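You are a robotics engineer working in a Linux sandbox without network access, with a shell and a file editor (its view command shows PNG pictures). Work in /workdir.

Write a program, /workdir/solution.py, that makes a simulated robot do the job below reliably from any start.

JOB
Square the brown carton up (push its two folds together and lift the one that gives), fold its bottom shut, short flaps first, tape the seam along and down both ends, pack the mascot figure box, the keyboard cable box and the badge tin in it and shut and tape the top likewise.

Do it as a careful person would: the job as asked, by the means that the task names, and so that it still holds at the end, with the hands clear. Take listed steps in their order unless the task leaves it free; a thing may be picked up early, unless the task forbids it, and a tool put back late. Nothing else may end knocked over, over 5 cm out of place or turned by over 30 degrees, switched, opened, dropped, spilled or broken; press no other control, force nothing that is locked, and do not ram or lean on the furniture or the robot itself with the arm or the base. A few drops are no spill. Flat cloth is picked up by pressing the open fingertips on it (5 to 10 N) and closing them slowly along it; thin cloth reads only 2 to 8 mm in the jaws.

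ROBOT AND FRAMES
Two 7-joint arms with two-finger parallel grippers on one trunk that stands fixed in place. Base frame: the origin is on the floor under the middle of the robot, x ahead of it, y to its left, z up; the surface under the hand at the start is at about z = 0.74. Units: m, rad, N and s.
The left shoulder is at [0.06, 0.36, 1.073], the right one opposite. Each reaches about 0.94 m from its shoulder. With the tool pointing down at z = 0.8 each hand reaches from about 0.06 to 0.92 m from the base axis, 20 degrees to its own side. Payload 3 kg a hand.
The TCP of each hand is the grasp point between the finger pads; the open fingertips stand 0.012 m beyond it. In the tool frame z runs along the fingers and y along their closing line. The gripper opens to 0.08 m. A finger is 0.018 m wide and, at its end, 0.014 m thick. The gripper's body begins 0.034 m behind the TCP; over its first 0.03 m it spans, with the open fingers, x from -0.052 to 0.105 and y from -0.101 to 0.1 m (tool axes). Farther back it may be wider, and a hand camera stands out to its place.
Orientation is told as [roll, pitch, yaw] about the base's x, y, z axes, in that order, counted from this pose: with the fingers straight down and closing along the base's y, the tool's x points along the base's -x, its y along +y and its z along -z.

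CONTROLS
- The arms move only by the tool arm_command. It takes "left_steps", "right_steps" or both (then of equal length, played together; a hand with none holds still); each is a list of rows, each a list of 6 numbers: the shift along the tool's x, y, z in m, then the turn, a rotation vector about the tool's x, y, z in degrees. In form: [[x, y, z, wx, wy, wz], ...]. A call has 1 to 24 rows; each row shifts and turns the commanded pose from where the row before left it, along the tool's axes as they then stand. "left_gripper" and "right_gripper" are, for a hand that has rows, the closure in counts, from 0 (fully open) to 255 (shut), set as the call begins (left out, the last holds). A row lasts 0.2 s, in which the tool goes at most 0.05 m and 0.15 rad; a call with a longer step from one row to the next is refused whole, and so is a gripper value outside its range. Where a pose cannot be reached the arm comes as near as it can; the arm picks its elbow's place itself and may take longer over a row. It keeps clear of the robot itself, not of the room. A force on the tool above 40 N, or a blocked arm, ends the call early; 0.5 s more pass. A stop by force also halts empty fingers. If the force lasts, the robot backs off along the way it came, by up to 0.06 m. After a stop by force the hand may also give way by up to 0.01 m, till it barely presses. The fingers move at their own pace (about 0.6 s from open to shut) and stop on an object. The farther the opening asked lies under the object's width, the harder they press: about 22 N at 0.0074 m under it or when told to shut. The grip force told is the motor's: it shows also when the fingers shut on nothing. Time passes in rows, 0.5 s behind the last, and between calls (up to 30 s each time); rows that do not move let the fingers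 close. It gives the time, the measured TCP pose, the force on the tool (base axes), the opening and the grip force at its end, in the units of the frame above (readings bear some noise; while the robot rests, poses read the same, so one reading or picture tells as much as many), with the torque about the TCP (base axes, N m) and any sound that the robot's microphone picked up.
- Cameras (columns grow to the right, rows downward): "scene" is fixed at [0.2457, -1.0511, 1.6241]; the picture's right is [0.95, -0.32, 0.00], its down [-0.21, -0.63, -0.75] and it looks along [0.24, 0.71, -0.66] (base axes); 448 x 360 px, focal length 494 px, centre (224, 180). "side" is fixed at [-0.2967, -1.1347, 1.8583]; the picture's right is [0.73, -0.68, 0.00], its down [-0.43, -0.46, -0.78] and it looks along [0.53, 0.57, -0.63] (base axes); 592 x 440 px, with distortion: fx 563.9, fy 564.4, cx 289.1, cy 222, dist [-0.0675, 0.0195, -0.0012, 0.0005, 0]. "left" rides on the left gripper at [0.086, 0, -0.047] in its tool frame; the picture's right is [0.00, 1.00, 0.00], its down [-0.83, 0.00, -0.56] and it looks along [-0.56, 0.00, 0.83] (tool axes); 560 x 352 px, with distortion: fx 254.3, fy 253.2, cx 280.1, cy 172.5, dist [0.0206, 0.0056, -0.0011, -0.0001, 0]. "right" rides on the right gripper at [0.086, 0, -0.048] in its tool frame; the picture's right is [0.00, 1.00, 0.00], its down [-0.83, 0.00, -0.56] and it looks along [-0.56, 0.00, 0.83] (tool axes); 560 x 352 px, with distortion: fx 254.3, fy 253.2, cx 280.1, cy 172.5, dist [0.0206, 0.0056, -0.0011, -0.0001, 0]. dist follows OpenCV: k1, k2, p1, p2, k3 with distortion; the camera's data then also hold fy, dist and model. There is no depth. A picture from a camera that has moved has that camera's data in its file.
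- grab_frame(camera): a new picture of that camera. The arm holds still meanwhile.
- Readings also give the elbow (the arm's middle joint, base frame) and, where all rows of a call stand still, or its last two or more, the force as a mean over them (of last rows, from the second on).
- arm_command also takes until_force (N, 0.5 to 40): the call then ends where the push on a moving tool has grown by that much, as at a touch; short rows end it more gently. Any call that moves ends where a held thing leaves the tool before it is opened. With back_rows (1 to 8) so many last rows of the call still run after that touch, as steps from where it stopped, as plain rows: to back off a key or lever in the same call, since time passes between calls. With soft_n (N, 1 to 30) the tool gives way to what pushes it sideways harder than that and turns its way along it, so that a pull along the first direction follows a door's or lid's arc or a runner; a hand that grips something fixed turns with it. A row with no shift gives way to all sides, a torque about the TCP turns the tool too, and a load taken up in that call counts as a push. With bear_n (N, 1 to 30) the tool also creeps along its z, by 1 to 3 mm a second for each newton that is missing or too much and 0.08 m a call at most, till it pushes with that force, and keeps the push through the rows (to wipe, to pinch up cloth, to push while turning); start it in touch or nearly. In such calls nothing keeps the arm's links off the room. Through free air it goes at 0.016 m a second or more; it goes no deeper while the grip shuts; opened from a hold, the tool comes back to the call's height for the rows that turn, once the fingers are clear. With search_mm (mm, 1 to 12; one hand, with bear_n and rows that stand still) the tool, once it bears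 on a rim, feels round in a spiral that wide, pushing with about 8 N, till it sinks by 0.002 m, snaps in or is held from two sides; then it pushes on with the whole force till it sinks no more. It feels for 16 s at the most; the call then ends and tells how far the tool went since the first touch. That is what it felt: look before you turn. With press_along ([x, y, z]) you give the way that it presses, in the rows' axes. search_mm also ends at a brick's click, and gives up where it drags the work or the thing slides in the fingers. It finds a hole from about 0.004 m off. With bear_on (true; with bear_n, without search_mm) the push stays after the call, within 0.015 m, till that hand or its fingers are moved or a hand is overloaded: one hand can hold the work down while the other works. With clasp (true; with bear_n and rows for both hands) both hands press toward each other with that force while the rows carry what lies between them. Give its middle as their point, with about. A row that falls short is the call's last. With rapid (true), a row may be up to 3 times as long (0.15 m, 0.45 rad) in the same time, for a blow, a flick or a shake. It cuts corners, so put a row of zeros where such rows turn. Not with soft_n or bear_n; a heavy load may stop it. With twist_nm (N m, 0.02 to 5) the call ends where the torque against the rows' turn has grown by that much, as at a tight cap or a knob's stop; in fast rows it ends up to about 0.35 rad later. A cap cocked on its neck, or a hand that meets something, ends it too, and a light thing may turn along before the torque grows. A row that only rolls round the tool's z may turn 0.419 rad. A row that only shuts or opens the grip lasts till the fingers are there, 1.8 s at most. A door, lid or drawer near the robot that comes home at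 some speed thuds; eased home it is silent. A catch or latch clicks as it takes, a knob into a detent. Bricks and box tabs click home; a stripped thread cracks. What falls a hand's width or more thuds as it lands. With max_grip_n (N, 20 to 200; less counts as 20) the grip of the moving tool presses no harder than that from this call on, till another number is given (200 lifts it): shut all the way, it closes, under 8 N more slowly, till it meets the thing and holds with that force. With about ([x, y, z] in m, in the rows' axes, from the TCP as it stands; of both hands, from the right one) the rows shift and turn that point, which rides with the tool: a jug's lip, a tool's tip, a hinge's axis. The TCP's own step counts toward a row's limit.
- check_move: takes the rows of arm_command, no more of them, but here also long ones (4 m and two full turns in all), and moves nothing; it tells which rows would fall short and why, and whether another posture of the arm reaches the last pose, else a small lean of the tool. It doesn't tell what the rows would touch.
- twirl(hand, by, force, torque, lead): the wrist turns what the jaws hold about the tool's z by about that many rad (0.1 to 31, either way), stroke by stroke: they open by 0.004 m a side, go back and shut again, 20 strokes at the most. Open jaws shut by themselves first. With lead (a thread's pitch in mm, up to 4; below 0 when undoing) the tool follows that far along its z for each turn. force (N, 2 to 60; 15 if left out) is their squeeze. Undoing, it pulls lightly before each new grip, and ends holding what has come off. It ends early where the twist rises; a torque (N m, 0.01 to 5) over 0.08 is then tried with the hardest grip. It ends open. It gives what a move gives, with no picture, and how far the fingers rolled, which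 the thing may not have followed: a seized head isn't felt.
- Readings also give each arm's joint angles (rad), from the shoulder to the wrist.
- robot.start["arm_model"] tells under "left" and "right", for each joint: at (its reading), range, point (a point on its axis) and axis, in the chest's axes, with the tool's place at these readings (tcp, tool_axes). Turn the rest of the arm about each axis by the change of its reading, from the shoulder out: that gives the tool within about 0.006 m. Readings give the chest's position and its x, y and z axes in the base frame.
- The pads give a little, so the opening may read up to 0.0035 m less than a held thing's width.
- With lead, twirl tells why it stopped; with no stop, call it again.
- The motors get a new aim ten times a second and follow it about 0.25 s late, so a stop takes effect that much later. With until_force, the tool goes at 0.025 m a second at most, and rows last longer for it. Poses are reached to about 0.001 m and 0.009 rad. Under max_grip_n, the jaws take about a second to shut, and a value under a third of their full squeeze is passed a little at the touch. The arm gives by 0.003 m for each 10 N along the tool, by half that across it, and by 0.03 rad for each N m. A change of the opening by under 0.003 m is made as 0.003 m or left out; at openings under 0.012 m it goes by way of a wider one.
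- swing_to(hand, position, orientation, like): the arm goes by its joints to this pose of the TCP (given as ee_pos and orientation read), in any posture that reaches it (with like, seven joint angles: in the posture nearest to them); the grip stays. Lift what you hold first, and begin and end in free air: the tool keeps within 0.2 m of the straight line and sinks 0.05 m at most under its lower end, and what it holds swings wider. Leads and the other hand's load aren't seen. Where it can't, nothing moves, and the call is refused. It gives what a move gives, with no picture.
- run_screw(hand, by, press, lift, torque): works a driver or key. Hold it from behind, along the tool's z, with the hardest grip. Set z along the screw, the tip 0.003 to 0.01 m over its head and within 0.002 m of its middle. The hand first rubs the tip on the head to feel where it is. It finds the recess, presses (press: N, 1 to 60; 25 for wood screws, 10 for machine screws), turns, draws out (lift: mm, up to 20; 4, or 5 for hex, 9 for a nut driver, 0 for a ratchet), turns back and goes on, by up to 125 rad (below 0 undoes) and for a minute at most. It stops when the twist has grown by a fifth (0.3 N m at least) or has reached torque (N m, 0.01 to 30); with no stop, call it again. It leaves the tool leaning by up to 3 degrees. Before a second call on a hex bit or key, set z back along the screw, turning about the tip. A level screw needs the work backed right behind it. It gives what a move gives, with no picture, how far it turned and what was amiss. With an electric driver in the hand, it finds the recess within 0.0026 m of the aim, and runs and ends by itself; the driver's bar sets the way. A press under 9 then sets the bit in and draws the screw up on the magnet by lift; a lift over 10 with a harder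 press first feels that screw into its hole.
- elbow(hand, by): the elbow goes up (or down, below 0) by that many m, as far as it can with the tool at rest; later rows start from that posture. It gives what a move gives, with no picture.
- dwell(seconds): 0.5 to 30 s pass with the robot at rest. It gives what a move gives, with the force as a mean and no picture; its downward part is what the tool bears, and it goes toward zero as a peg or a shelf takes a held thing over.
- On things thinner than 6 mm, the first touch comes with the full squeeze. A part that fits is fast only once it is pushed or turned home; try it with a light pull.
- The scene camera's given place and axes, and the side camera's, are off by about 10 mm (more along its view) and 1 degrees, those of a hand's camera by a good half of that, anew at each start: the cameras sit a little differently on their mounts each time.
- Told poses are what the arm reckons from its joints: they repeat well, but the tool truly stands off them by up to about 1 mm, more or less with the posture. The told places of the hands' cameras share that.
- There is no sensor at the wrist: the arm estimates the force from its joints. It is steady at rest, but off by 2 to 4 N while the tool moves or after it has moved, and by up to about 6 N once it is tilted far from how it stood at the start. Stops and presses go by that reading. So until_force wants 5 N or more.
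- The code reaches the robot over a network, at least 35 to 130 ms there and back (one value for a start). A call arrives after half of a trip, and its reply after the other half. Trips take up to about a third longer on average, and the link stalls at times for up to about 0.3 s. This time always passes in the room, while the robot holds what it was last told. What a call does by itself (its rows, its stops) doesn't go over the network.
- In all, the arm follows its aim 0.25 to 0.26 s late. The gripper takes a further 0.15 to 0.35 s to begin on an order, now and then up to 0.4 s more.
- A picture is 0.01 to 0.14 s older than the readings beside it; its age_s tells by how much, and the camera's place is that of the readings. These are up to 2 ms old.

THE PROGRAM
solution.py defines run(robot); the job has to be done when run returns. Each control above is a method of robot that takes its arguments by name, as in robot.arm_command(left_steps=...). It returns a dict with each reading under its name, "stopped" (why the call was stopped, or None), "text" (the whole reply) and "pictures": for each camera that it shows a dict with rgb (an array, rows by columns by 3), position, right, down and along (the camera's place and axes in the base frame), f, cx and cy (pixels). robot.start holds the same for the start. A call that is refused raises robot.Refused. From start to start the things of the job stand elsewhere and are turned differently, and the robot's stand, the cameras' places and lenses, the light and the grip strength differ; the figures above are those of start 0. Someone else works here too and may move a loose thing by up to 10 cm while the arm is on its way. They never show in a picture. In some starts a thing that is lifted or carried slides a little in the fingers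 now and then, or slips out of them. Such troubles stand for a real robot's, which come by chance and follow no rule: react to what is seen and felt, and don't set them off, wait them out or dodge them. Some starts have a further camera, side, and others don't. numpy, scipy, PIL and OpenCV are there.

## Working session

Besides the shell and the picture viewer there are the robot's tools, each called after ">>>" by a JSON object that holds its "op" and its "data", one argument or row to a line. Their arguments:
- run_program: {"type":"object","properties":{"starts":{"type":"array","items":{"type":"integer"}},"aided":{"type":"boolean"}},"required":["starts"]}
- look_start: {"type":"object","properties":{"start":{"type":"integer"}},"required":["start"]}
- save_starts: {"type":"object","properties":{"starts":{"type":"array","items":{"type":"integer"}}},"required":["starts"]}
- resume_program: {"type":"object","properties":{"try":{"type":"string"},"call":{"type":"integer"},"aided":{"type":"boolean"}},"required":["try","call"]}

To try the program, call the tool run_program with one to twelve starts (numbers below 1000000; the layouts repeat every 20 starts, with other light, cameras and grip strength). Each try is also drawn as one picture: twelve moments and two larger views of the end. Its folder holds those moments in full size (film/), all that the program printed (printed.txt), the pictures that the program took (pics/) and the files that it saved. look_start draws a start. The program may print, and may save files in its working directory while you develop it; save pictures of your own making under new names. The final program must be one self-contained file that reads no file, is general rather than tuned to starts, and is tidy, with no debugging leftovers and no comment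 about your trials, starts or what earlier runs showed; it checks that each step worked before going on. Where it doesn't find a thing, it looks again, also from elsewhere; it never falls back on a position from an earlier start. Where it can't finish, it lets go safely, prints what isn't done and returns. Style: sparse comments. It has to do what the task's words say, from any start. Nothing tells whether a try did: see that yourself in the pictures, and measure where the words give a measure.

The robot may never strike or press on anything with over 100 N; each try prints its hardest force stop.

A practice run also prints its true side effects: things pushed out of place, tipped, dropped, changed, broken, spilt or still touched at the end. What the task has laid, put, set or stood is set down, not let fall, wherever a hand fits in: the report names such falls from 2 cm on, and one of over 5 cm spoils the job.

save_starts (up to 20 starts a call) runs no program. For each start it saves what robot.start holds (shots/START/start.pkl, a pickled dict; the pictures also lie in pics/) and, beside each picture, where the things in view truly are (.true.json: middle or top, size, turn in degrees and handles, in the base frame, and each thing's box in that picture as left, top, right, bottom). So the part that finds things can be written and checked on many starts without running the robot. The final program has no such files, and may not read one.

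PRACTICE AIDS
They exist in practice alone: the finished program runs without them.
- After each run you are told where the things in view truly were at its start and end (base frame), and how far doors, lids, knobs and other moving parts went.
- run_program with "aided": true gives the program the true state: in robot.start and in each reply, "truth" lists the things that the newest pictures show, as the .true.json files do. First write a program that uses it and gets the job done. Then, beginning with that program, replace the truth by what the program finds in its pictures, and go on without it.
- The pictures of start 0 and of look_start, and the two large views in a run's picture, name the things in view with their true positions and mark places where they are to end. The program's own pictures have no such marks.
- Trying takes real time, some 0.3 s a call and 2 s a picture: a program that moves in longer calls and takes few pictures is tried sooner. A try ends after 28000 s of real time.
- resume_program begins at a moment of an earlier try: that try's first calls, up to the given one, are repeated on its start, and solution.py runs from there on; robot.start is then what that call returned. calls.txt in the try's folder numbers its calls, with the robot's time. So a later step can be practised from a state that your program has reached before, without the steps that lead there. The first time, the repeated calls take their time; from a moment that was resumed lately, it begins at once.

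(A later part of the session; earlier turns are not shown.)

```bash
cd /workdir; sed -n 1,400p src/steps.py
```

```text
# ---------------------------------------------------------------- the job

SURVEY = (((0.36, 0.22, 1.20), (0.60, 0.20), 0), ((0.45, 0.12, 1.16), (0.52, 0.30), 50),
          ((0.50, 0.24, 1.20), (0.50, 0.20), 0), ((0.48, 0.40, 1.16), (0.56, 0.20), -50),
          ((0.60, 0.42, 1.18), (0.52, 0.16), -100))
PARKED = {h: (OWN_SIDE[h], down(-20 * s)) for h, s in SIDE.items()}
# the last three joints, where the arm has to arrive in a certain posture
GUN_WRIST, PINCH_WRIST, CLASP_WRIST, RIGHT_WRIST = (2.1, 0.3, 0.9), (1.7, 0.8, 0.3), (1.5, 0.8, 1.2), (0.3, 0.6, 0.3)
# the roller's place along the seam, its height and the gun's tilt before and after a strip
HOVER = (-0.19, 0.05, -20)
# the hand's pose and opening on the tape gun, for each way that it may rest
GUN_GRIPS = {0: (on_handle(GUN_LEAN), HANDLE_WIDTH), 90: ((vec(0.035, -0.022, 0.0275), frame(Y, x=-X)), 0.055),
             180: ((vec(-0.058, -0.016, 0.022), rot(X, 180) @ on_handle(GUN_LEAN)[1]), HANDLE_WIDTH)}
# where the end walls are clasped: distance from the taped face, offset from the middle
TIPPING, RISING = (0.034, 0.042), (0.088, 0.033)
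# lean and depth of the grip; tilt, offset and the least height of the hand at which the thing touches down in the carton
GRASPS = dict(zip(ITEMS, ((24, 0.009), (31, 0.005), (-18, 0.002))))
SETTINGS = dict(zip(ITEMS, ((-14, -0.012, 0.092), (18, 0.017, 0.0935), (-4, -0.002, 0))))


def spots(x, y, yaws, step=0.012):
    return np.array([(*p, yaw) for p in lattice(*zip(x, y), step) for yaw in yaws])


def choose(candidates, gaps, enough, near, weight=0.03):
    """The spot with the most room, up to enough; of like ones the nearest."""
    best = np.argmax(np.minimum(gaps, enough) - weight * vec(*[Place(*c).gap(near) for c in candidates]))
    return Place(*candidates[best], room=gaps[best])


class Job:
    def __init__(self, robot):
        self.arms = Arms(robot)
        self.mounts, self.views, self.items, self.lifted = {}, [], {}, []
        self.box = self.gun = self.gun_home = self.hold = self.tray = self.leaflet = self.edge = self.lane = None
        self.state, self.gun_out = 'open', False

    # ------------------------------------------------------------ looking

    def shoot(self, *hands):
        views = [View(h, self.arms.call('grab_frame', camera=h)['pictures'][h], self.arms.width(h)) for h in hands]
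        return [view.correct(*self.mounts[view.hand]) for view in views] if self.mounts else views

    def scan(self, shift=0):
        """Pictures of the whole table from several places."""
        views = []
        for (x, y, z), (tx, ty), yaw in SURVEY:
            poses = {h: viewing(vec(x + shift, s * (y + 0.08) - 0.12, z + shift),
                                vec(tx, s * (ty - 0.04) - 0.12, TABLE), s * yaw)
                     for h, s in SIDE.items()}
            if views:
                self.arms.move(**poses)
            else:
                self.arms.travel(grip=dict.fromkeys(HANDS, OPEN), **poses)
            views += self.shoot(*HANDS)
        return views

    def survey(self):
        views, self.mounts = [], {}
        for shift in (0, 0.04, -0.03):
            views += self.scan(shift)
            if not self.mounts:
                errors = mount_errors(views)
                self.mounts = {h: (errors[h], table_tint([v for v in views if v.hand == h])) for h in HANDS}
                views = [view.correct(*self.mounts[view.hand]) for view in views]
            self.tray, self.leaflet = self.tray or find_tray(views), self.leaflet or find_leaflet(views)
            self.box = self.box or find_flat(views, MIDDLE, WHOLE_TABLE)
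            self.gun = self.gun or find_gun(views, MIDDLE, WHOLE_TABLE)
            self.items = {n: self.items.get(n) or find_item(views, MIDDLE, WHOLE_TABLE, n, self.tray) for n in ITEMS}
            missing = [n for n, found in {'carton': self.box, 'tape gun': self.gun, **self.items}.items() if not found]
            if not missing and self.tray and self.leaflet:
                break
            views = views[-10:]
        check(not missing, f'not seen: {", ".join(missing)}')
        self.edge, self.lane, self.gun_home = find_table_edge(views), self.gun.y + 0.29, self.gun
        note('survey', self.box, self.gun, *self.items.values(), self.tray, self.leaflet, self.edge)

    def spot(self, what, near, look, find):
        """Finds a thing from close by; where it is not, looks all over the table and then closely again."""
        for tries in range(4):
            self.views = look(near, 0.02 * tries)
            found = find(self.views, near, NEARBY)
            note('SPOT', what, found)
            if found and np.linalg.norm(found.at() - near.at()) < 0.05:
                return found
            near = found or tries and find(self.scan(0.02 * (tries - 1)), near, WHOLE_TABLE) or near
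        raise Trouble(f'the {what} is not seen')

    def moved_to(self, place, find, *hands):
        """A last look before touching a thing: its new place, if it is no longer where it was."""
        found = find(self.shoot(*hands), place, NEARBY)
        note('LATE', found, found and found.gap(place, 180))
        return found if found and found.gap(place, 180) > 0.016 else None

    def carton_finder(self, *ways):
        return lambda *where: find_carton(*where, ways, self.state)

    def look_at_flat(self):
        def look(flat, higher):
            spot = Place(flat.x, flat.y, np.clip(flat.yaw, -115, -65))
            self.arms.travel(grip=dict.fromkeys(HANDS, OPEN), **{
                h: viewing(spot.at(-0.24 * s, 0, 0.27 + higher), spot.at(-0.07 * s), spot.yaw + 90 - 90 * s)
                for h, s in SIDE.items()})
            return self.shoot(*HANDS)

        self.box = self.spot('flat carton', self.box, look, find_flat)

    def look_at_box(self, *ways, aside=0):
        def look(box, back):
            spot = Place(box.x, box.y, np.interp(box.yaw, (90, TAPING_YAW), (90, 113)))
            self.arms.travel(grip=dict.fromkeys(HANDS, OPEN), **{
                h: viewing(spot.at(0.23 * s, 0.1 - back - aside, 0.42 + back),
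                           spot.at(0.04 * s, 0, 0.1), spot.yaw - 90 - 58 * s)
                for h, s in SIDE.items()})
            return self.shoot(*HANDS)

        self.box = self.spot('carton', self.box, look, self.carton_finder(*ways))

    def confirm(self, test, looks=3):
        """Tries a test on the last pictures of the carton, then on ones from other places."""
        views = self.views
        for aside in (0.07, -0.05)[:looks - 1]:
            if not test(views, self.box):
                self.look_at_box(self.box.up, aside=aside)
                views = views + self.views
        return test(views, self.box)

    def expect(self, place):
        """Notes where the carton should have come to stand."""
        self.box = Place(place.x, place.y, place.yaw % 180, up=self.box.up, flaps=None)

    # ------------------------------------------------------------ finding room

    def fixed(self):
        return (gun_solids(self.gun) + ([solid(self.tray, TRAY)] if self.tray else [])
                + ([leaflet_solid(self.leaflet)] if self.leaflet else []))

    def solids(self, but=None):
        return self.fixed() + [item_solid(name, item) for name, item in self.items.items() if name != but]

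    def patch(self, yaws, x=(0.12, 0.29), step=0.012):
        """Spots between the tape gun and the things to pack."""
        return spots(self.edge + vec(*x), self.lane + vec(-0.1, 0.1), yaws, step)

    def folding_room(self, candidates):
        """The room there is to fold and pack the carton at these spots."""
        rim = RIM['top']
        shape = underside(outline(END, FACE), hand_points(
            at_walls(ORIGIN, END, rim, 25, 0.01),
            on_short_flaps(ORIGIN, rim, -0.03, 0.045), on_short_flaps(ORIGIN, rim, 0.022, -0.018),
            *[pinching_long_flap(ORIGIN, rim, h, a, b) for h in HANDS for a, b in ((0, 0), (0, 0.05), (35, 0), (66, 0))]))
        reaching = (hand_points(*map(self.best_grasp, self.items)) * vec(1, 1, 0) + TABLE * Z
                    if self.items else ORIGIN.at()[None])
        x, yaw = candidates[:, 0], candidates[:, 2]
        return np.min([room(shape, candidates, self.fixed()),
                       [distance(reaching, [solid(Place(*c), (2 * END, 2 * FACE, 0.3), -0.1)]).min() for c in candidates],
                       0.02 + leeway([{'left': in_box(ORIGIN, 20, 0.017, 0.25)},
                                      on_long_flaps(ORIGIN, RIM['bottom'], 10, 0.08)], candidates),
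                       x - 0.44, x - self.edge - 0.1, 0.045 - 0.005 * np.abs(yaw - 91)], 0)

    def taping_room(self, candidates):
        """The room there is to tape the carton at these spots and to turn it right round."""
        rim = RIM[self.box.up]
        moments = [at_walls(Place(0, 0, -turn), half, rim, 0, 0.015) for turn in range(0, 91, 15) for half in (END, FACE)]
        shape = underside([ORIGIN.at() + np.hypot(END, FACE) * heading(a) for a in range(0, 360, 8)],
                          hand_points(at_walls(ORIGIN, END, rim, 25, 0.015), *moments))
        return np.min([room(shape, candidates, self.solids()), candidates[:, 0] - self.edge - 0.1, candidates[:, 0] - 0.42,
                       0.015 + leeway(moments + [{'left': on_seam(ORIGIN, rim, 0.05, 0.08)}], candidates)], 0)

    def free_spot(self, body, moments, x, near):
        candidates = in_reach(moments, self.patch(range(77, 98, 5), x))
        spot = choose(candidates, room(underside(body, hand_points(*moments)), candidates, self.solids()), 0.018, near, 0.06)
        note('flip', spot, spot.room)
        return spot

    # ------------------------------------------------------------ squaring up

    def make_room(self):
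        """Slides the flat carton until the fingers fit beside both folds."""
        body = outline(0.18, 0.126)
        shape = underside(hand_points(squeeze(ORIGIN, *SQUEEZE[0][:4], -0.005)), body)
        moments = [squeeze(ORIGIN, *key) for key in SQUEEZE]
        for tries in range(10):
            self.look_at_flat()
            flat, solids = self.box, self.solids()
            candidates = in_reach(moments, self.patch(range(-110, -69, 5), step=0.006))
            goal = choose(candidates, room(shape, candidates, solids), 0.012, flat, 0.05)
            gap = room(shape, flat.spot, solids)[0]
            note('flat', flat, gap, goal, goal.room)
            if (abs(flat.yaw + 90) < 26 and flat.x > self.edge + 0.105 and gap > min(0.004, goal.room - 0.001 * (2 + tries))
                    and (leeway(moments, flat.spot)[0] > 0 or flat.gap(goal) < 0.02)):
                return
            turn = wrap(goal.yaw - flat.yaw)
            stops = self.patch(flat.yaw + np.clip(turn * np.linspace(0.4 * (abs(turn) > 45), 1, 5), -45, 45))
            stops = np.vstack([goal.spot[:int(abs(turn) <= 45)], stops])
            ends = [flat.spot, goal.spot] if abs(turn) < 90 else [flat.spot]
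            gaps = np.min([room(body, end + k * (stops - end), solids) for end in ends for k in np.linspace(0.15, 1, 7)], 0)
            self.slide(choose(stops, gaps, min(0.002, room(body, flat.spot, solids)[0]), goal, 0.02))
        raise Trouble('there is no room to squeeze the carton')

    def slide(self, goal):
        arms, flat = self.arms, self.box
        turn = wrap(goal.yaw - flat.yaw)
        start = Place(flat.x, flat.y, -90 - min(turn, 0))
        end = Place(goal.x, goal.y, start.yaw + turn)
        note('slide', goal)
        arms.play([on_flat(start, 0.1)], grip=dict.fromkeys(HANDS, counts(0.04)))
        if not self.moved_to(flat, find_flat, *HANDS):
            arms.play([on_flat(start, 0.012)])
            arms.play([on_flat(start, -0.003)], 0.005)
            arms.play([on_flat(start.toward(end, k), -0.003) for k in np.linspace(0, 1, 3 + int(abs(turn) / 4))], 0.012)
            arms.play([on_flat(end, 0.008)], 0.006)
            self.box = Place(goal.x, goal.y, goal.yaw, up='flat')

    def raise_carton(self):
        """Pushes the folds together, lifts the one that gives until the walls have passed square, and stands it up."""
        arms, flat = self.arms, self.box
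        moments = [upend(ORIGIN, 0.126, 90, s) for s in (0, 0.027, 0.054)]
        candidates = in_reach(moments, self.patch(range(-105, -69, 5), (0.11, 0.29)))
        shape = underside(outline(0.1, 0.14), hand_points(*moments))
        stand = choose(candidates, room(shape, candidates, self.solids()), 0.02, flat)
        note('stand', stand, stand.room)
        keys = np.array(SQUEEZE, float)
        beside = squeeze(flat, *keys[0, :4], -0.005)
        arms.play([{h: shifted(p, 0.08 * Z) for h, p in beside.items()}], grip=dict.fromkeys(HANDS, counts(0.049)))
        if self.moved_to(flat, find_flat, *HANDS):
            return
        arms.play([{h: shifted(p, 0.025 * Z) for h, p in beside.items()}])
        arms.play([beside], 0.008)
        note('beside', *[arms.lag(h) * 1000 for h in HANDS])
        check(max(arms.lag(h)[2] for h in HANDS) < 0.003, 'a finger came down on the carton')
        arms.play([squeeze(flat, *keys[0])], 0.004)
        keys[:2, 4] += np.clip(0.0005 * (26 - (arms.force('right') - arms.force('left')) @ flat.u / 2), 0, 0.008)
        arms.play([squeeze(flat, *keys[0])], 0.002)
        note('pressed', *[arms.lag(h) * 1000 for h in HANDS])
        check(arms.pressed_apart(flat.u) > 0.008, 'the fingers miss the folds')
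        arms.play([squeeze(flat, *key) for key in ramp(keys[:2], (2, 9, 9, 9, 1)) + ramp(keys[1:3], (3.5, 4, 4, 4, 1))[1:]])
        note('lifted', *[arms.lag(h) * 1000 for h in HANDS])
        turned = flat.moved(0.03, 0, min(-92 - flat.yaw, 0)).moved(-0.03)
        arms.play([squeeze(flat.toward(turned, np.clip((key[1] - 25) / 25 + (key[0] > 128), 0, 1)), *key)
                   for key in ramp(keys[2:], (4.5, 4, 4, 4, 1))[1:]])
        note('diamond', *[arms.lag(h) * 1000 for h in HANDS])
        check(arms.pressed_apart(turned.u) > 0.0015, 'the carton has not opened')
        start = turned.moved(*(sum(p for p, _ in squeeze(ORIGIN, *SQUEEZE[-1]).values())[:2] / 2))
        arms.play([upend(start, z, 0) for z in (0.16, 0.175, 0.195)]
                  + [upend(start.toward(stand, k), 0.21, 90 * k) for k in np.linspace(0, 1, 16)]
                  + [upend(stand, z, 90) for z in (0.18, 0.15, 0.135, 0.13, 0.126)])
        note('stood', *[arms.lag(h) * 1000 for h in HANDS])
        arms.play([upend(stand, 0.126, 90, s) for s in (0.002, 0.005, 0.012, 0.02, 0.03, 0.04, 0.048, 0.056)])
        arms.play([upend(stand, z, 90, s) for z, s in ((0.14, 0.064), (0.18, 0.08), (0.34, 0.09))])
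        self.box.up = 'bottom'
        self.expect(stand.moved(turn=141))

    def square_up(self):
        for _ in range(4):
            if self.box.up == 'flat':
                self.make_room()
                self.raise_carton()
            if self.box.up != 'flat':
                self.look_at_box('bottom', 'flat')
            if self.box.up == 'bottom':
                return
        raise Trouble('the carton stays flat')

    # ------------------------------------------------------------ moving the standing carton

    def carry(self, goal):
        """Takes the open carton by its near flap."""
        arms, box, rim = self.arms, self.box, RIM[self.box.up]
        lift = 0.008 if box.up == 'bottom' or len(self.items) == len(ITEMS) else 0
        arms.travel(right=PARKED['right'], left=over_near_flap(box, rim, 0.06), grip={'left': counts(0.05)})
        arms.move(0.02, left=over_near_flap(box, rim))
        arms.grip(left=SHUT)
        note('pinch', arms.width('left'))
        if arms.holds('left', BOARD):
            arms.move(0.02, left=[over_near_flap(box.toward(goal, k), rim, lift) for k in np.linspace(0, 1, 6)])
            arms.move(0.004, left=over_near_flap(goal, rim))
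            self.expect(goal)
        arms.grip(left=counts(0.04))
        arms.move(left=shifted(arms.aim['left'], 0.06 * Z))

    def bring_home(self, slack=0):
        """Carries the open carton to where there is room to work on it, unless it has that."""
        candidates = spots((0.45, 0.58), self.lane + vec(-0.1, 0.1), (88, 91, 94))
        home = choose(candidates, self.folding_room(candidates), 0.035, Place(0.51, -0.16, 91))
        for tries in range(5):
            note('home', home, home.room, self.folding_room(self.box.spot)[0])
            if self.folding_room(self.box.spot)[0] > min(0.015, home.room - 0.006) - slack - 0.003 * tries:
                return
            self.carry(home)
            self.look_at_box(self.box.up)
        raise Trouble('the carton cannot be moved into reach')

    def shove(self, goal, turn):
        """Slides the carton between the open fingers of both hands, turning it by about a right angle at most."""
        arms, box = self.arms, self.box
        quarters = round((80 - box.yaw - turn / 2) / 90)
        start, half = box.moved(turn=90 * quarters), FACE if quarters % 2 else END
        stop = Place(goal.x, goal.y, start.yaw + turn)

        def hands(place, *offsets):
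            return at_walls(place, half, RIM[box.up], max(25 * (self.state != 'shut'), (place.yaw - 55) / 6), *offsets)

        arms.travel(**hands(start, END - half + 0.04, 0.1), grip=dict.fromkeys(HANDS, counts(0.06)))
        arms.play([hands(start, 0.02, 0.05), hands(start, 0.015)], 0.02)
        arms.play([hands(start, -0.004)], 0.005)
        arms.play([hands(start.toward(stop, k), -0.004) for k in np.linspace(0, 1, 3 + int(abs(turn) / 4))[1:]], 0.014)
        note('turned', *[arms.lag(h) * 1000 for h in HANDS])
        self.expect(Place(goal.x, goal.y, box.yaw + turn))
        arms.play([hands(stop, 0.008)], 0.005)
        arms.play([hands(stop, 0.012, 0.05)] + [hands(stop.moved(turn=k * max(75 - stop.yaw, 0)), END - half + 0.04, 0.11)
                                                for k in (0, 0.33, 0.67, 1)])

    def turn(self, angle, goal, fits):
        """Shoves the carton until it has turned by the angle and stands at the goal, or where it fits as well."""
        for tries in range(7):
            if abs(angle) < 4 + tries and fits(0.002 * tries):
                return
            before, step = self.box, angle if abs(angle) < 98 else 90 * np.sign(angle)
            self.shove(goal, step)
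            self.look_at_box(before.up)
            angle -= step + wrap(self.box.yaw - before.yaw - step, 180)
        raise Trouble('the carton does not turn')

    def turn_for_taping(self, more=0):
        candidates = spots((0.44, 0.58), self.lane + vec(-0.06, 0.14), (TAPING_YAW,))
        goal = choose(candidates, self.taping_room(candidates), 0.03, self.box)
        note('taping', goal, goal.room, self.taping_room(self.box.spot)[0])
        self.turn(wrap(TAPING_YAW - self.box.yaw, 180) + more, goal,
                  lambda slack: self.taping_room(self.box.spot)[0] > min(0.015, goal.room - 0.008) - slack)

    # ------------------------------------------------------------ folding

    def fold_short_flaps(self):
        arms, box, rim = self.arms, self.box, RIM[self.box.up]
        arms.travel(**on_short_flaps(box, rim, -0.035, 0.13), grip=dict.fromkeys(HANDS, OPEN))
        arms.play([on_short_flaps(box, rim, -0.03, 0.045)])
        arms.play([on_short_flaps(box, rim, 0.022, 0.045), on_short_flaps(box, rim, 0.022, 0.002)], 0.008)
        arms.play([on_short_flaps(box, rim, 0.022, -0.016)], 0.005)
        note('shorts', *[arms.lag(h) * 1000 for h in HANDS])
        arms.play([on_short_flaps(box, rim, 0.022, 0.06)], 0.015)
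        arms.play([on_short_flaps(box, rim, 0, 0.12)])
        self.state = 'shorts'

    def fold_long_flaps(self):
        """Bends the far flap over the short ones while they are held down, then the near one."""
        arms, box, rim = self.arms, self.box, RIM[self.box.up]
        near, far = (angle * (angle > 12) for angle in box.flaps[2:])

        def pinch(hand, angle, back=0):
            return pinching_long_flap(box, rim, hand, angle, back)

        arms.travel(PINCH_WRIST, {'left': counts(0.04)}, left=pinch('left', far, 0.05))
        arms.travel(grip={'right': OPEN}, right=across_short_flaps(box, rim, 0.05))
        arms.move(0.012, left=pinch('left', far), right=across_short_flaps(box, rim, -0.004))
        arms.grip(left=SHUT)
        note('far pinched', arms.width('left'), arms.lag('right') * 1000)
        check(arms.holds('left', BOARD), 'the far flap is not in the fingers')
        arms.move(left=[pinch('left', a) for a in np.linspace(far, 36, 13)[1:]])
        arms.move(right=[across_short_flaps(box, rim, 0.12), shifted(across_short_flaps(box, rim, 0.18), -0.1 * box.u)])
        arms.travel(RIGHT_WRIST, {'right': counts(0.04)}, right=pinch('right', near, 0.05))
        arms.move(0.012, left=[pinch('left', a) for a in range(42, 67, 6)],
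                  right=[pinch('right', near, b) for b in np.linspace(0.04, 0, 5)])
        arms.grip(right=SHUT)
        note('near pinched', arms.width('right'))
        check(arms.holds('right', BOARD), 'the near flap is not in the fingers')
        arms.move(right=[pinch('right', a) for a in (*range(3, 30, 3), *range(30, 67, 6)) if a > min(near, 60)])
        arms.play([{h: pinch(h, a) for h in HANDS} for a in range(60, 35, -6)])
        arms.grip(**dict.fromkeys(HANDS, counts(0.035)))
        arms.play([{h: pinch(h, 36, 0.05) for h in HANDS}], 0.02)

    def crease(self):
        """Presses both long flaps flat, so that they spring back only half way."""
        arms, box, rim = self.arms, self.box, RIM[self.box.up]
        arms.travel(**on_long_flaps(box, rim, 10), grip=dict.fromkeys(HANDS, SHUT))
        arms.play([on_long_flaps(box, rim, a) for a in range(15, 96, 5)])
        note('creased', *[arms.lag(h) * 1000 for h in HANDS])
        arms.play([on_long_flaps(box, rim, a) for a in range(85, 24, -15)] + [on_long_flaps(box, rim, 25, 0.08)])
        self.state = 'ajar'

    def fold(self, end):
        for _ in range(7):
            self.look_at_box(end)
            if max(self.box.flaps[2:]) < 12:
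                self.bring_home(0.012 * (min(self.box.flaps[:2]) > 40))
            shorts, longs = self.box.flaps[:2], self.box.flaps[2:]
            if self.state == 'ajar' and min(longs) > 20:
                return
            if max(longs) < 12 and min(shorts) < 40:
                self.fold_short_flaps()
                continue
            if min(longs) < 12:
                self.fold_long_flaps()
            self.crease()
        raise Trouble('the flaps do not stay folded')

    # ------------------------------------------------------------ taping
```

```bash
cd /workdir; sed -n 400,790p src/steps.py
```

```text
    def with_gun(self, *poses):
        return [compose(pose, self.hold) for pose in poses]

    def look_at_gun(self):
        """Finds the tape gun, and brings it back to its place if it has left that while in the hand."""
        def look(gun, higher):
            eye = vec(np.clip(gun.x, 0.46, 0.72) - 0.1, min(gun.y, -0.25), TABLE + 0.36 + higher)
            self.arms.travel(right=viewing(eye + 0.07 * Y, gun.at() + 0.03 * X, 0), grip={'right': OPEN})
            views = self.shoot('right')
            self.arms.move(right=viewing(eye - 0.12 * Y, gun.at() + 0.03 * X, 20))
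            return views + self.shoot('right')

        for _ in range(5):
            self.gun = gun = self.spot('tape gun', self.gun, look, find_gun)
            if not gun.tipped and not self.gun_out and gun.gap(self.gun_home) > 0.03:
                self.gun_home = gun
            self.gun_out = gun.tipped or gun.gap(self.gun_home) > 0.03
            if not self.gun_out:
                return
            self.fetch_gun()
        raise Trouble('the tape gun is not back in its place')

    def fetch_gun(self):
        """Carries the fallen tape gun to its place, and turns it a quarter toward lying on its plate if it does not."""
        arms, gun, home = self.arms, self.gun, self.gun_home
        hold, width = GUN_GRIPS[gun.tipped]
        goals = {0: gun_resting(home, -0.006), 90: gun_resting(home.moved(0, 0.04, -6), -0.012, 46),
                 180: gun_on_roll(home, -0.012)}

        def come_down(pose, wrist):
            above, near, there = (shifted(compose(pose, hold), z * Z) for z in (0.12, 0.055, 0))
            arms.travel(wrist, right=above)
            return (arms.move(0.02, right=near, until_force=15, must=False)
                    and arms.move(0.005, right=there, until_force=10, must=False))

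        arms.grip(right=counts(width + 0.025))
        reached = come_down(gun_resting(gun, 0, gun.tipped), GUN_WRIST if not gun.tipped and abs(wrap(gun.yaw)) < 45 else None)
        if reached:
            arms.grip(right=SHUT)
        note('fetch', gun.tipped, arms.width('right'))
        if reached and arms.holds('right', width):
            self.gun = home
            if gun.tipped == 180:
                arms.travel(right=PARKED['right'])
            come_down(goals[gun.tipped], None if gun.tipped else GUN_WRIST)
            note('fetched', (arms.pose('right')[0] - home.at()) * 1000)
        arms.grip(right=counts(width + 0.025))
        arms.move(0.02, right=shifted(arms.aim['right'], -0.05 * arms.aim['right'][1][:, 2]))

    def measure_hold(self, sag=0):
        """Tells whether the tape gun is still in the fingers much as it was taken."""
        found = self.arms.holds('right', HANDLE_WIDTH) and find_hold(self.shoot('right')[0], self.arms.pose('right'))
        if found:
            self.hold = on_handle(*found, sag)
        note('HOLD', sag, found)
        return found and abs(found[0] - GUN_LEAN) < 14 and np.linalg.norm(found[1]) < 0.009

    def take_gun(self):
        arms, swivel = self.arms, 0.3
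        for _ in range(6):
            self.look_at_gun()
            self.hold = on_handle(GUN_LEAN)
            arms.travel(right=PARKED['right'])
            arms.swing('right', compose(gun_resting(self.gun, 0.14), on_handle(GUN_LEAN + 16)), GUN_WRIST, swivel)
            arms.move(right=self.with_gun(gun_resting(self.gun, 0.04)), grip={'right': counts(0.042)})
            note('wrist', vec(*arms.now['right_joint angles']))
            # with the wrist bent the other way, the arm cannot roll along the seam
            if arms.now['right_joint angles'][5] < -0.12:
                swivel += 0.3
                continue
            if arms.move(0.008, right=self.with_gun(gun_resting(self.gun)), until_force=12, must=False):
                arms.grip(right=SHUT)
                if self.measure_hold():
                    self.gun_out = True
                    if arms.move(0.02, right=self.with_gun(gun_resting(self.gun, 0.06)), must=False):
                        return
                arms.grip(right=counts(0.042))
        raise Trouble('the tape gun cannot be picked up')

    def gun_path(self):
        """Hand poses from above the gun's place to where it hangs beside the carton's right end."""
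        (start, R), (goal, goal_R) = self.with_gun(gun_resting(self.gun_home, 0.06), rolling(self.box, *HOVER))
        turn = Rotation.from_matrix(goal_R @ R.T).as_rotvec()
        turn -= 2 * np.pi * unit(turn) * (turn @ R[:, 2] > 0)
        return [(start + k * (goal - start) + 4 * k * (1 - k) * vec(0, -0.06, 0.04),
                 Rotation.from_rotvec(k * turn).as_matrix() @ R) for k in np.linspace(0, 1, 25)]

    def return_gun(self):
        arms, home, path = self.arms, self.gun_home, self.gun_path()
        for _ in range(3):
            way = path[np.argmin([angle_between(pose, arms.aim['right']) for pose in path])::-1]
            if not arms.holds('right', HANDLE_WIDTH) or arms.move(0.03, right=way, must=False):
                break
        if arms.holds('right', HANDLE_WIDTH):
            self.measure_hold()
            arms.move(0.02, right=self.with_gun(gun_resting(home, 0.06), gun_resting(home, 0.018)), until_force=12, must=False)
            arms.move(0.004, right=self.with_gun(gun_resting(home, -0.008)), until_force=8, must=False)
            note('laid', (arms.pose('right')[0] - home.at()) * 1000)
            arms.grip(right=counts(0.042))
        self.let_go('right')
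        self.look_at_gun()
        arms.travel(right=PARKED['right'])

    def hold_seam(self):
        """Presses the long flaps down with the left hand, unless the carton is no longer where it was."""
        arms, box, rim = self.arms, self.box, RIM[self.box.up]
        arms.travel(left=on_seam(box, rim, 0.05, 0.065), grip={'left': OPEN})
        if self.moved_to(box, self.carton_finder(box.up), 'right'):
            return False
        for height, opening in ((0.028, 0.08), (0.014, 0.06), (-0.008, 0.045)):
            arms.move(0.006, left=on_seam(box, rim, 0.05, height), grip={'left': counts(opening)})
        note('held', arms.lag('left') * 1000)
        check(0.004 < arms.lag('left')[2] < 0.012, 'the long flaps do not lie flat')
        return True

    def lay_strip(self, deeper):
        """Tapes from half way down the right end wall to beyond the middle of the seam."""
        arms, box, rim = self.arms, self.box, RIM[self.box.up]
        keys, seam = [HOVER], 0.0035 - deeper

        def roll(step, *more, **options):
            path = [rolling(box, *key) for key in ramp([keys[-1], *more], (0.05, 0.05, 5))[1:]]
            arms.move(step, right=self.with_gun(*path), **options)
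            keys.extend(more)
            note('roll', vec(*more[-1]) * (1000, 1000, 1), arms.heard, arms.lag('right') * 1000)
            check(arms.holds('right', HANDLE_WIDTH), 'the tape gun has slipped out')

        try:
            for wall in (-0.114, -0.1115, -0.109):
                roll(0.03, (-0.137, -0.048, -48), until_force=15)
                arms.heard = ''
                roll(0.005, (wall, -0.048, -48), (wall, -0.03, -48))
                if 'rip' in arms.heard:
                    break
                roll(0.01, (-0.137, -0.03, -48))
            else:
                raise Trouble('the tape does not take')
            roll(0.008, (wall, -0.006, -48), (wall, 0.001, -42))
            for edge in (0.0055, 0.007, 0.0085, 0.01):
                roll(0.004, (-0.111, edge, -30), (-0.105, edge, -22))
                if arms.lag('right') @ box.u > -0.002:
                    break
                seam += 0.0007
            else:
                raise Trouble('the roller does not get over the edge')
            roll(0.004, (-0.098, seam, -19))
            roll(0.006, (-0.05, seam, -18))
            arms.move(0.012, left=[on_seam(box, rim, s, h) for s, h in ((0.05, 0.008), (0.092, 0.008), (0.092, -0.005))])
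            roll(0.01, (0.03, seam, -18))
        finally:
            arms.heard = ''
            arms.move(0.02, right=shifted(arms.aim['right'], 0.03 * Z - 0.02 * box.u))
            arms.move(0.03, right=self.with_gun(rolling(box, keys[-1][0] - 0.02, 0.06, -20), rolling(box, *HOVER)))
        note('parted', arms.heard)

    def tape_right_end(self, deeper):
        arms = self.arms
        if not self.hold_seam():
            return
        self.take_gun()
        try:
            arms.move(0.03, right=self.gun_path())
            if self.measure_hold(2) and arms.lag('left')[2] > 0.004:
                self.lay_strip(deeper)
                self.state = 'shut'
        finally:
            if arms.aim['left'][0][2] < CLEAR:
                arms.move(left=[shifted(arms.aim['left'], 0.035 * Z), shifted(arms.aim['left'], 0.13 * Z + 0.05 * self.box.u)])
            self.return_gun()

    def tape(self, end):
        """Lays a strip from each end, turning the carton round in between; the two overlap in the middle."""
        if self.gun_out:
            self.look_at_gun()
        self.look_at_box(end)
        for half_turn in (0, -180):
            self.turn_for_taping(half_turn)
            strips = 0
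            while not self.confirm(shows_tape, 2 if strips else 1):
                check(strips < 4, 'the tape does not cover the seam')
                self.turn_for_taping()
                self.tape_right_end(0.0007 * strips)
                self.look_at_box(end)
                strips += 1
            self.state = 'shut'

    # ------------------------------------------------------------ turning over

    def quarter_turn(self, start, goal, corners, rolls):
        """Turns the carton about the line between its clasped end walls; corners are (v, z) from that line."""
        arms = self.arms

        def height(turn):
            return max(-v * sin(turn) - z * cos(turn) for v, z in corners)

        def hands(k, lift, left_gap=-0.005, right_gap=None):
            return clasp(start.toward(goal, k), height(90 * k) + lift, rolls[0] + k * (rolls[1] - rolls[0]),
                         left_gap, left_gap if right_gap is None else right_gap)

        if arms.aim['left'][0][2] > CLEAR - 0.05:
            arms.travel(CLASP_WRIST, left=hands(0, 0.12, 0.03)['left'])
            arms.travel(RIGHT_WRIST, right=hands(0, 0.12, 0.03)['right'])
        arms.play([hands(0, 0.1, 0.03), hands(0, 0.04, 0.018)], grip={'left': counts(0.05), 'right': SHUT})
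        arms.play([hands(0, 0, 0.012)], 0.015)
        arms.play([hands(0, 0, 0.004, 0.012), hands(0, 0, -0.004, 0.012), hands(0, 0, -0.009, -0.001)], 0.004)
        start = start.moved(-0.004)
        note('clasp', *[arms.lag(h) * 1000 for h in HANDS])
        check(arms.pressed_apart(start.u) > 0.004, 'the carton is not between the hands')
        arms.play([hands(0, 0.006), hands(0, 0.014)]
                  + [hands(k, 0.014 + 0.02 * sin(180 * k)) for k in np.linspace(0.05, 1, 20)], 0.03)
        note('turned', *[arms.lag(h) * 1000 for h in HANDS])
        arms.play([hands(1, 0), hands(1, 0, 0.004)], 0.004)
        arms.play([hands(1, 0.003, 0.012), hands(1, 0.05, 0.018), hands(1, 0.12, 0.03)])

    def turn_over(self):
        """Tips the carton onto its near wall, then onto its taped bottom."""
        tall = RIM['bottom'] + 0.007
        for _ in range(4):
            self.look_at_box(*sorted(('bottom', 'side', 'top'), key=lambda up: up != self.box.up))
            if self.box.up == 'top':
                return
            upright = self.free_spot(outline(END, FACE), [clasp(ORIGIN.moved(0, -RISING[1]), RISING[0], 0, 0.012, 0.012)],
                                     (0.11, 0.33), Place(0.48, self.box.y, 91))
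            side = self.box
            if self.box.up == 'bottom':
                self.turn(90 - self.box.yaw, self.box, lambda slack: True)
                side = self.free_spot(outline(END, tall / 2) + tall / 2 * Y,
                                      [clasp(ORIGIN.moved(0, TIPPING[0]), FACE + TIPPING[1], 45, 0.012, 0.012),
                                       clasp(ORIGIN.moved(0, RISING[0]), FACE + RISING[1], -90, 0.012, 0.012)],
                                      (0.17, 0.38), upright.moved(0, -0.06))
                self.quarter_turn(self.box.moved(0, TIPPING[1]), side.moved(0, TIPPING[0]),
                                  [(v - TIPPING[1], TIPPING[0] - z) for v in (-FACE, FACE) for z in (0, tall)], (-45, 45))
                self.box = Place(side.x, side.y, side.yaw, up='side')
            self.quarter_turn(side.moved(0, RISING[0]), upright.moved(0, -RISING[1]),
                              [(v - RISING[0], z - RISING[1]) for v in (0, tall) for z in (-FACE, FACE)], (-90, 0))
            self.box, self.state = Place(upright.x, upright.y, upright.yaw, up='top'), 'open'
        raise Trouble('the carton does not stand on its bottom')

    # ------------------------------------------------------------ packing

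    def grasp_heading(self, name, item):
        """The farther away a thing lies, the more the wrist leans toward the robot."""
        if 'tin' in name:
            return np.interp(item.x, (0.55, 0.7), (130, 10))
        handy = np.interp(item.x, (0.55, 0.75), (55, 165))
        return handy + wrap(item.yaw - handy, 180)

    def best_grasp(self, name):
        item, (slant, depth) = self.items[name], GRASPS[name]
        return on_item(item, slant, depth + 0.85 * (item.size[2] - ITEMS[name][2]), self.grasp_heading(name, item))

    def above_grasp(self, name):
        p, R = self.best_grasp(name)
        return vec(np.clip(p[0], 0.42, 0.72), p[1], TABLE + 0.27), R

    def drag_clear(self, name):
        """Drags a thing away from what stands where the fingers have to go; tells whether that was needed."""
        arms, item, (p, R) = self.arms, self.items[name], self.best_grasp(name)
        here = Place(item.x, item.y, 0)
        shape = underside(hand_points((p, R)), p + lattice((-0.009, -0.05, 0), (0.009, 0.05, TIP)) @ R.T,
                          spread(outline(*vec(*item.size[:2]) / 2), item.spot)[0] + 0.015 * Z) - vec(item.x, item.y, 0)
        others = [solid(self.box, (2 * END, 2 * FACE, RIM['top'] + FLAP))] + self.solids(name)
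        candidates = spots(item.x + vec(-0.04, 0.04), item.y + vec(-0.04, 0.04), (0,), 0.008)
        goal = choose(candidates, room(shape, candidates, others), 0.008, here, 0.1)
        note('drag', room(shape, here.spot, others)[0], goal, goal.room)
        if room(shape, here.spot, others)[0] > min(0.001, goal.room - 0.004):
            return False
        top, R = item.base + item.size[2] + TIP, down(-90)
        arms.move(grip={'left': counts(0.016)}, left=[(here.at(z=z), R) for z in (0.25, 0.13)])
        arms.move(0.005, left=(here.at(z=top - 0.008), R), until_force=7, must=False)
        top = arms.pose('left')[0][2] - TABLE
        note('drag at', top * 1000, (item.base + item.size[2] + TIP) * 1000)
        arms.move(0.005, must=False, left=[(spot.at(z=top + z), R)
                                           for spot, z in ((here, -0.003), (goal, -0.003), (goal, 0.01))])
        return True

    def pick(self, name):
        arms = self.arms

        def look(item, higher):
            self.arms.travel(grip={'left': counts(0.072)}, left=(
                vec(np.clip(item.x, 0.42, 0.72), item.y, TABLE + 0.27 + 2 * higher),
                lean(heading(self.grasp_heading(name, item)), -15)))
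            return self.shoot('left')

        def find(*where):
            return find_item(*where, name, self.tray)

        for _ in range(6):
            self.items[name] = item = self.spot(name, self.items[name], look, find)
            if self.drag_clear(name):
                continue
            p, R = self.best_grasp(name)
            arms.move(left=[self.above_grasp(name), (p + 0.09 * Z, R)])
            if self.moved_to(item, find, 'left'):
                continue
            arms.move(left=(p + 0.035 * Z, R))
            if arms.move(0.008, left=(p, R), until_force=12, must=False):
                arms.grip(left=SHUT)
                if abs(arms.width('left') - item.size[1]) < 0.005:
                    arms.move(0.03, left=[(p + 0.06 * Z, R), self.above_grasp(name)], must=False)
                    note('picked', name, arms.width('left'))
                    if arms.holds('left', item.size[1]):
                        return self.lifted.append(name)
                arms.grip(left=counts(0.072))
        raise Trouble(f'the {name} cannot be picked up')

    def put_in(self, name):
        """Lowers what the left hand holds into the carton until it touches; puts it back if it does not get down."""
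        arms, (tilt, along, least) = self.arms, SETTINGS[name]
        for force in (7, 11, 15):
            self.box = self.moved_to(self.box, self.carton_finder('top'), 'right') or self.box
            way = [(arms.aim['left'][0], down(-60))] * int(arms.aim['left'][0][1] > self.box.y + 0.1)
            arms.move(left=way + [in_box(self.box, tilt, along, height) for height in (0.27, 0.23)], must=False)
            if not arms.holds('left', self.items[name].size[1]):
                return
            arms.move(0.005, left=in_box(self.box, tilt, along, 0.07), until_force=force, must=False)
            height = arms.pose('left')[0][2] - TABLE
            note('placed', name, (arms.pose('left')[0] - self.box.at()) * 1000)
            if least * (self.lifted.count(name) < 3) < height < 0.115:
                arms.grip(left=counts(0.068))
                return arms.move(0.025, left=in_box(self.box, tilt, along, 0.26))
            arms.move(0.025, left=in_box(self.box, tilt, along, 0.27))
            if height < 0.115:
                break
        p, R = self.best_grasp(name)
        arms.move(left=[(self.above_grasp(name)[0], down(-60)), self.above_grasp(name), (p + 0.06 * Z, R), (p + 0.03 * Z, R)])
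        arms.move(0.005, left=(p - 0.01 * Z, R), until_force=7, must=False)
        arms.grip(left=counts(0.072))

    def pack(self, name):
        for _ in range(5):
            self.look_at_box('top')
            if name in self.lifted and self.confirm(partial(shows_inside, ITEM_COLOURS[name]), 2):
                return self.items.pop(name)
            self.bring_home(0.012 * (len(self.items) < len(ITEMS)))
            self.arms.travel(right=viewing(self.box.at(-0.24, 0.17, 0.43), self.box.at(-0.05, 0, 0.12), 15))
            self.pick(name)
            self.put_in(name)
        raise Trouble(f'the {name} is not in the carton')

    # ------------------------------------------------------------ the whole

    def let_go(self, *hands):
        """Sets down what a hand may carry, opens the fingers and takes the hand up."""
        arms = self.arms
        for h in hands:
            if arms.width(h) > 0.01 and arms.now[h + '_grasp_force'] > 10:
                arms.move(0.005, **{h: (vec(*arms.aim[h][0][:2], TABLE + 0.02), arms.aim[h][1])}, until_force=8, must=False)
            arms.move(grip={h: counts(min(max(arms.width(h) + 0.02, 0.04), 0.08))}, **{h: [arms.aim[h]] * 2}, must=False)
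        low = [h for h in hands if arms.aim[h][0][2] < CLEAR]
        if low:
            arms.move(0.01, must=False, **{h: shifted(arms.aim[h], 0.01 * Z - 0.03 * arms.aim[h][1][:, 2]) for h in low})
            arms.rise(*low)

    def steps(self):
        return [('find the things', self.survey), ('square the carton up', self.square_up),
                ('fold the bottom shut', partial(self.fold, 'bottom')), ('tape the bottom', partial(self.tape, 'bottom')),
                ('turn the carton over', self.turn_over), *[(f'pack the {name}', partial(self.pack, name)) for name in ITEMS],
                ('fold the top shut', partial(self.fold, 'top')), ('tape the top', partial(self.tape, 'top')),
                ('take the hands away', partial(self.arms.travel, **PARKED))]

    def attempt(self, name, step):
        for _ in range(5):
            try:
                step()
                return True
            except (Trouble, ValueError, cv2.error) as trouble:
                print(f'An attempt to {name} failed: {trouble}')
                note('TROUBLE', trouble)
                self.let_go(*HANDS)
        return False


def run(robot):
    job = Job(robot)
    steps = job.steps()
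    for k, (name, step) in enumerate(steps):
        if not job.attempt(name, step):
            print('Not done:', '; '.join(name for name, _ in steps[k:]))
            return
    print('Done')
```

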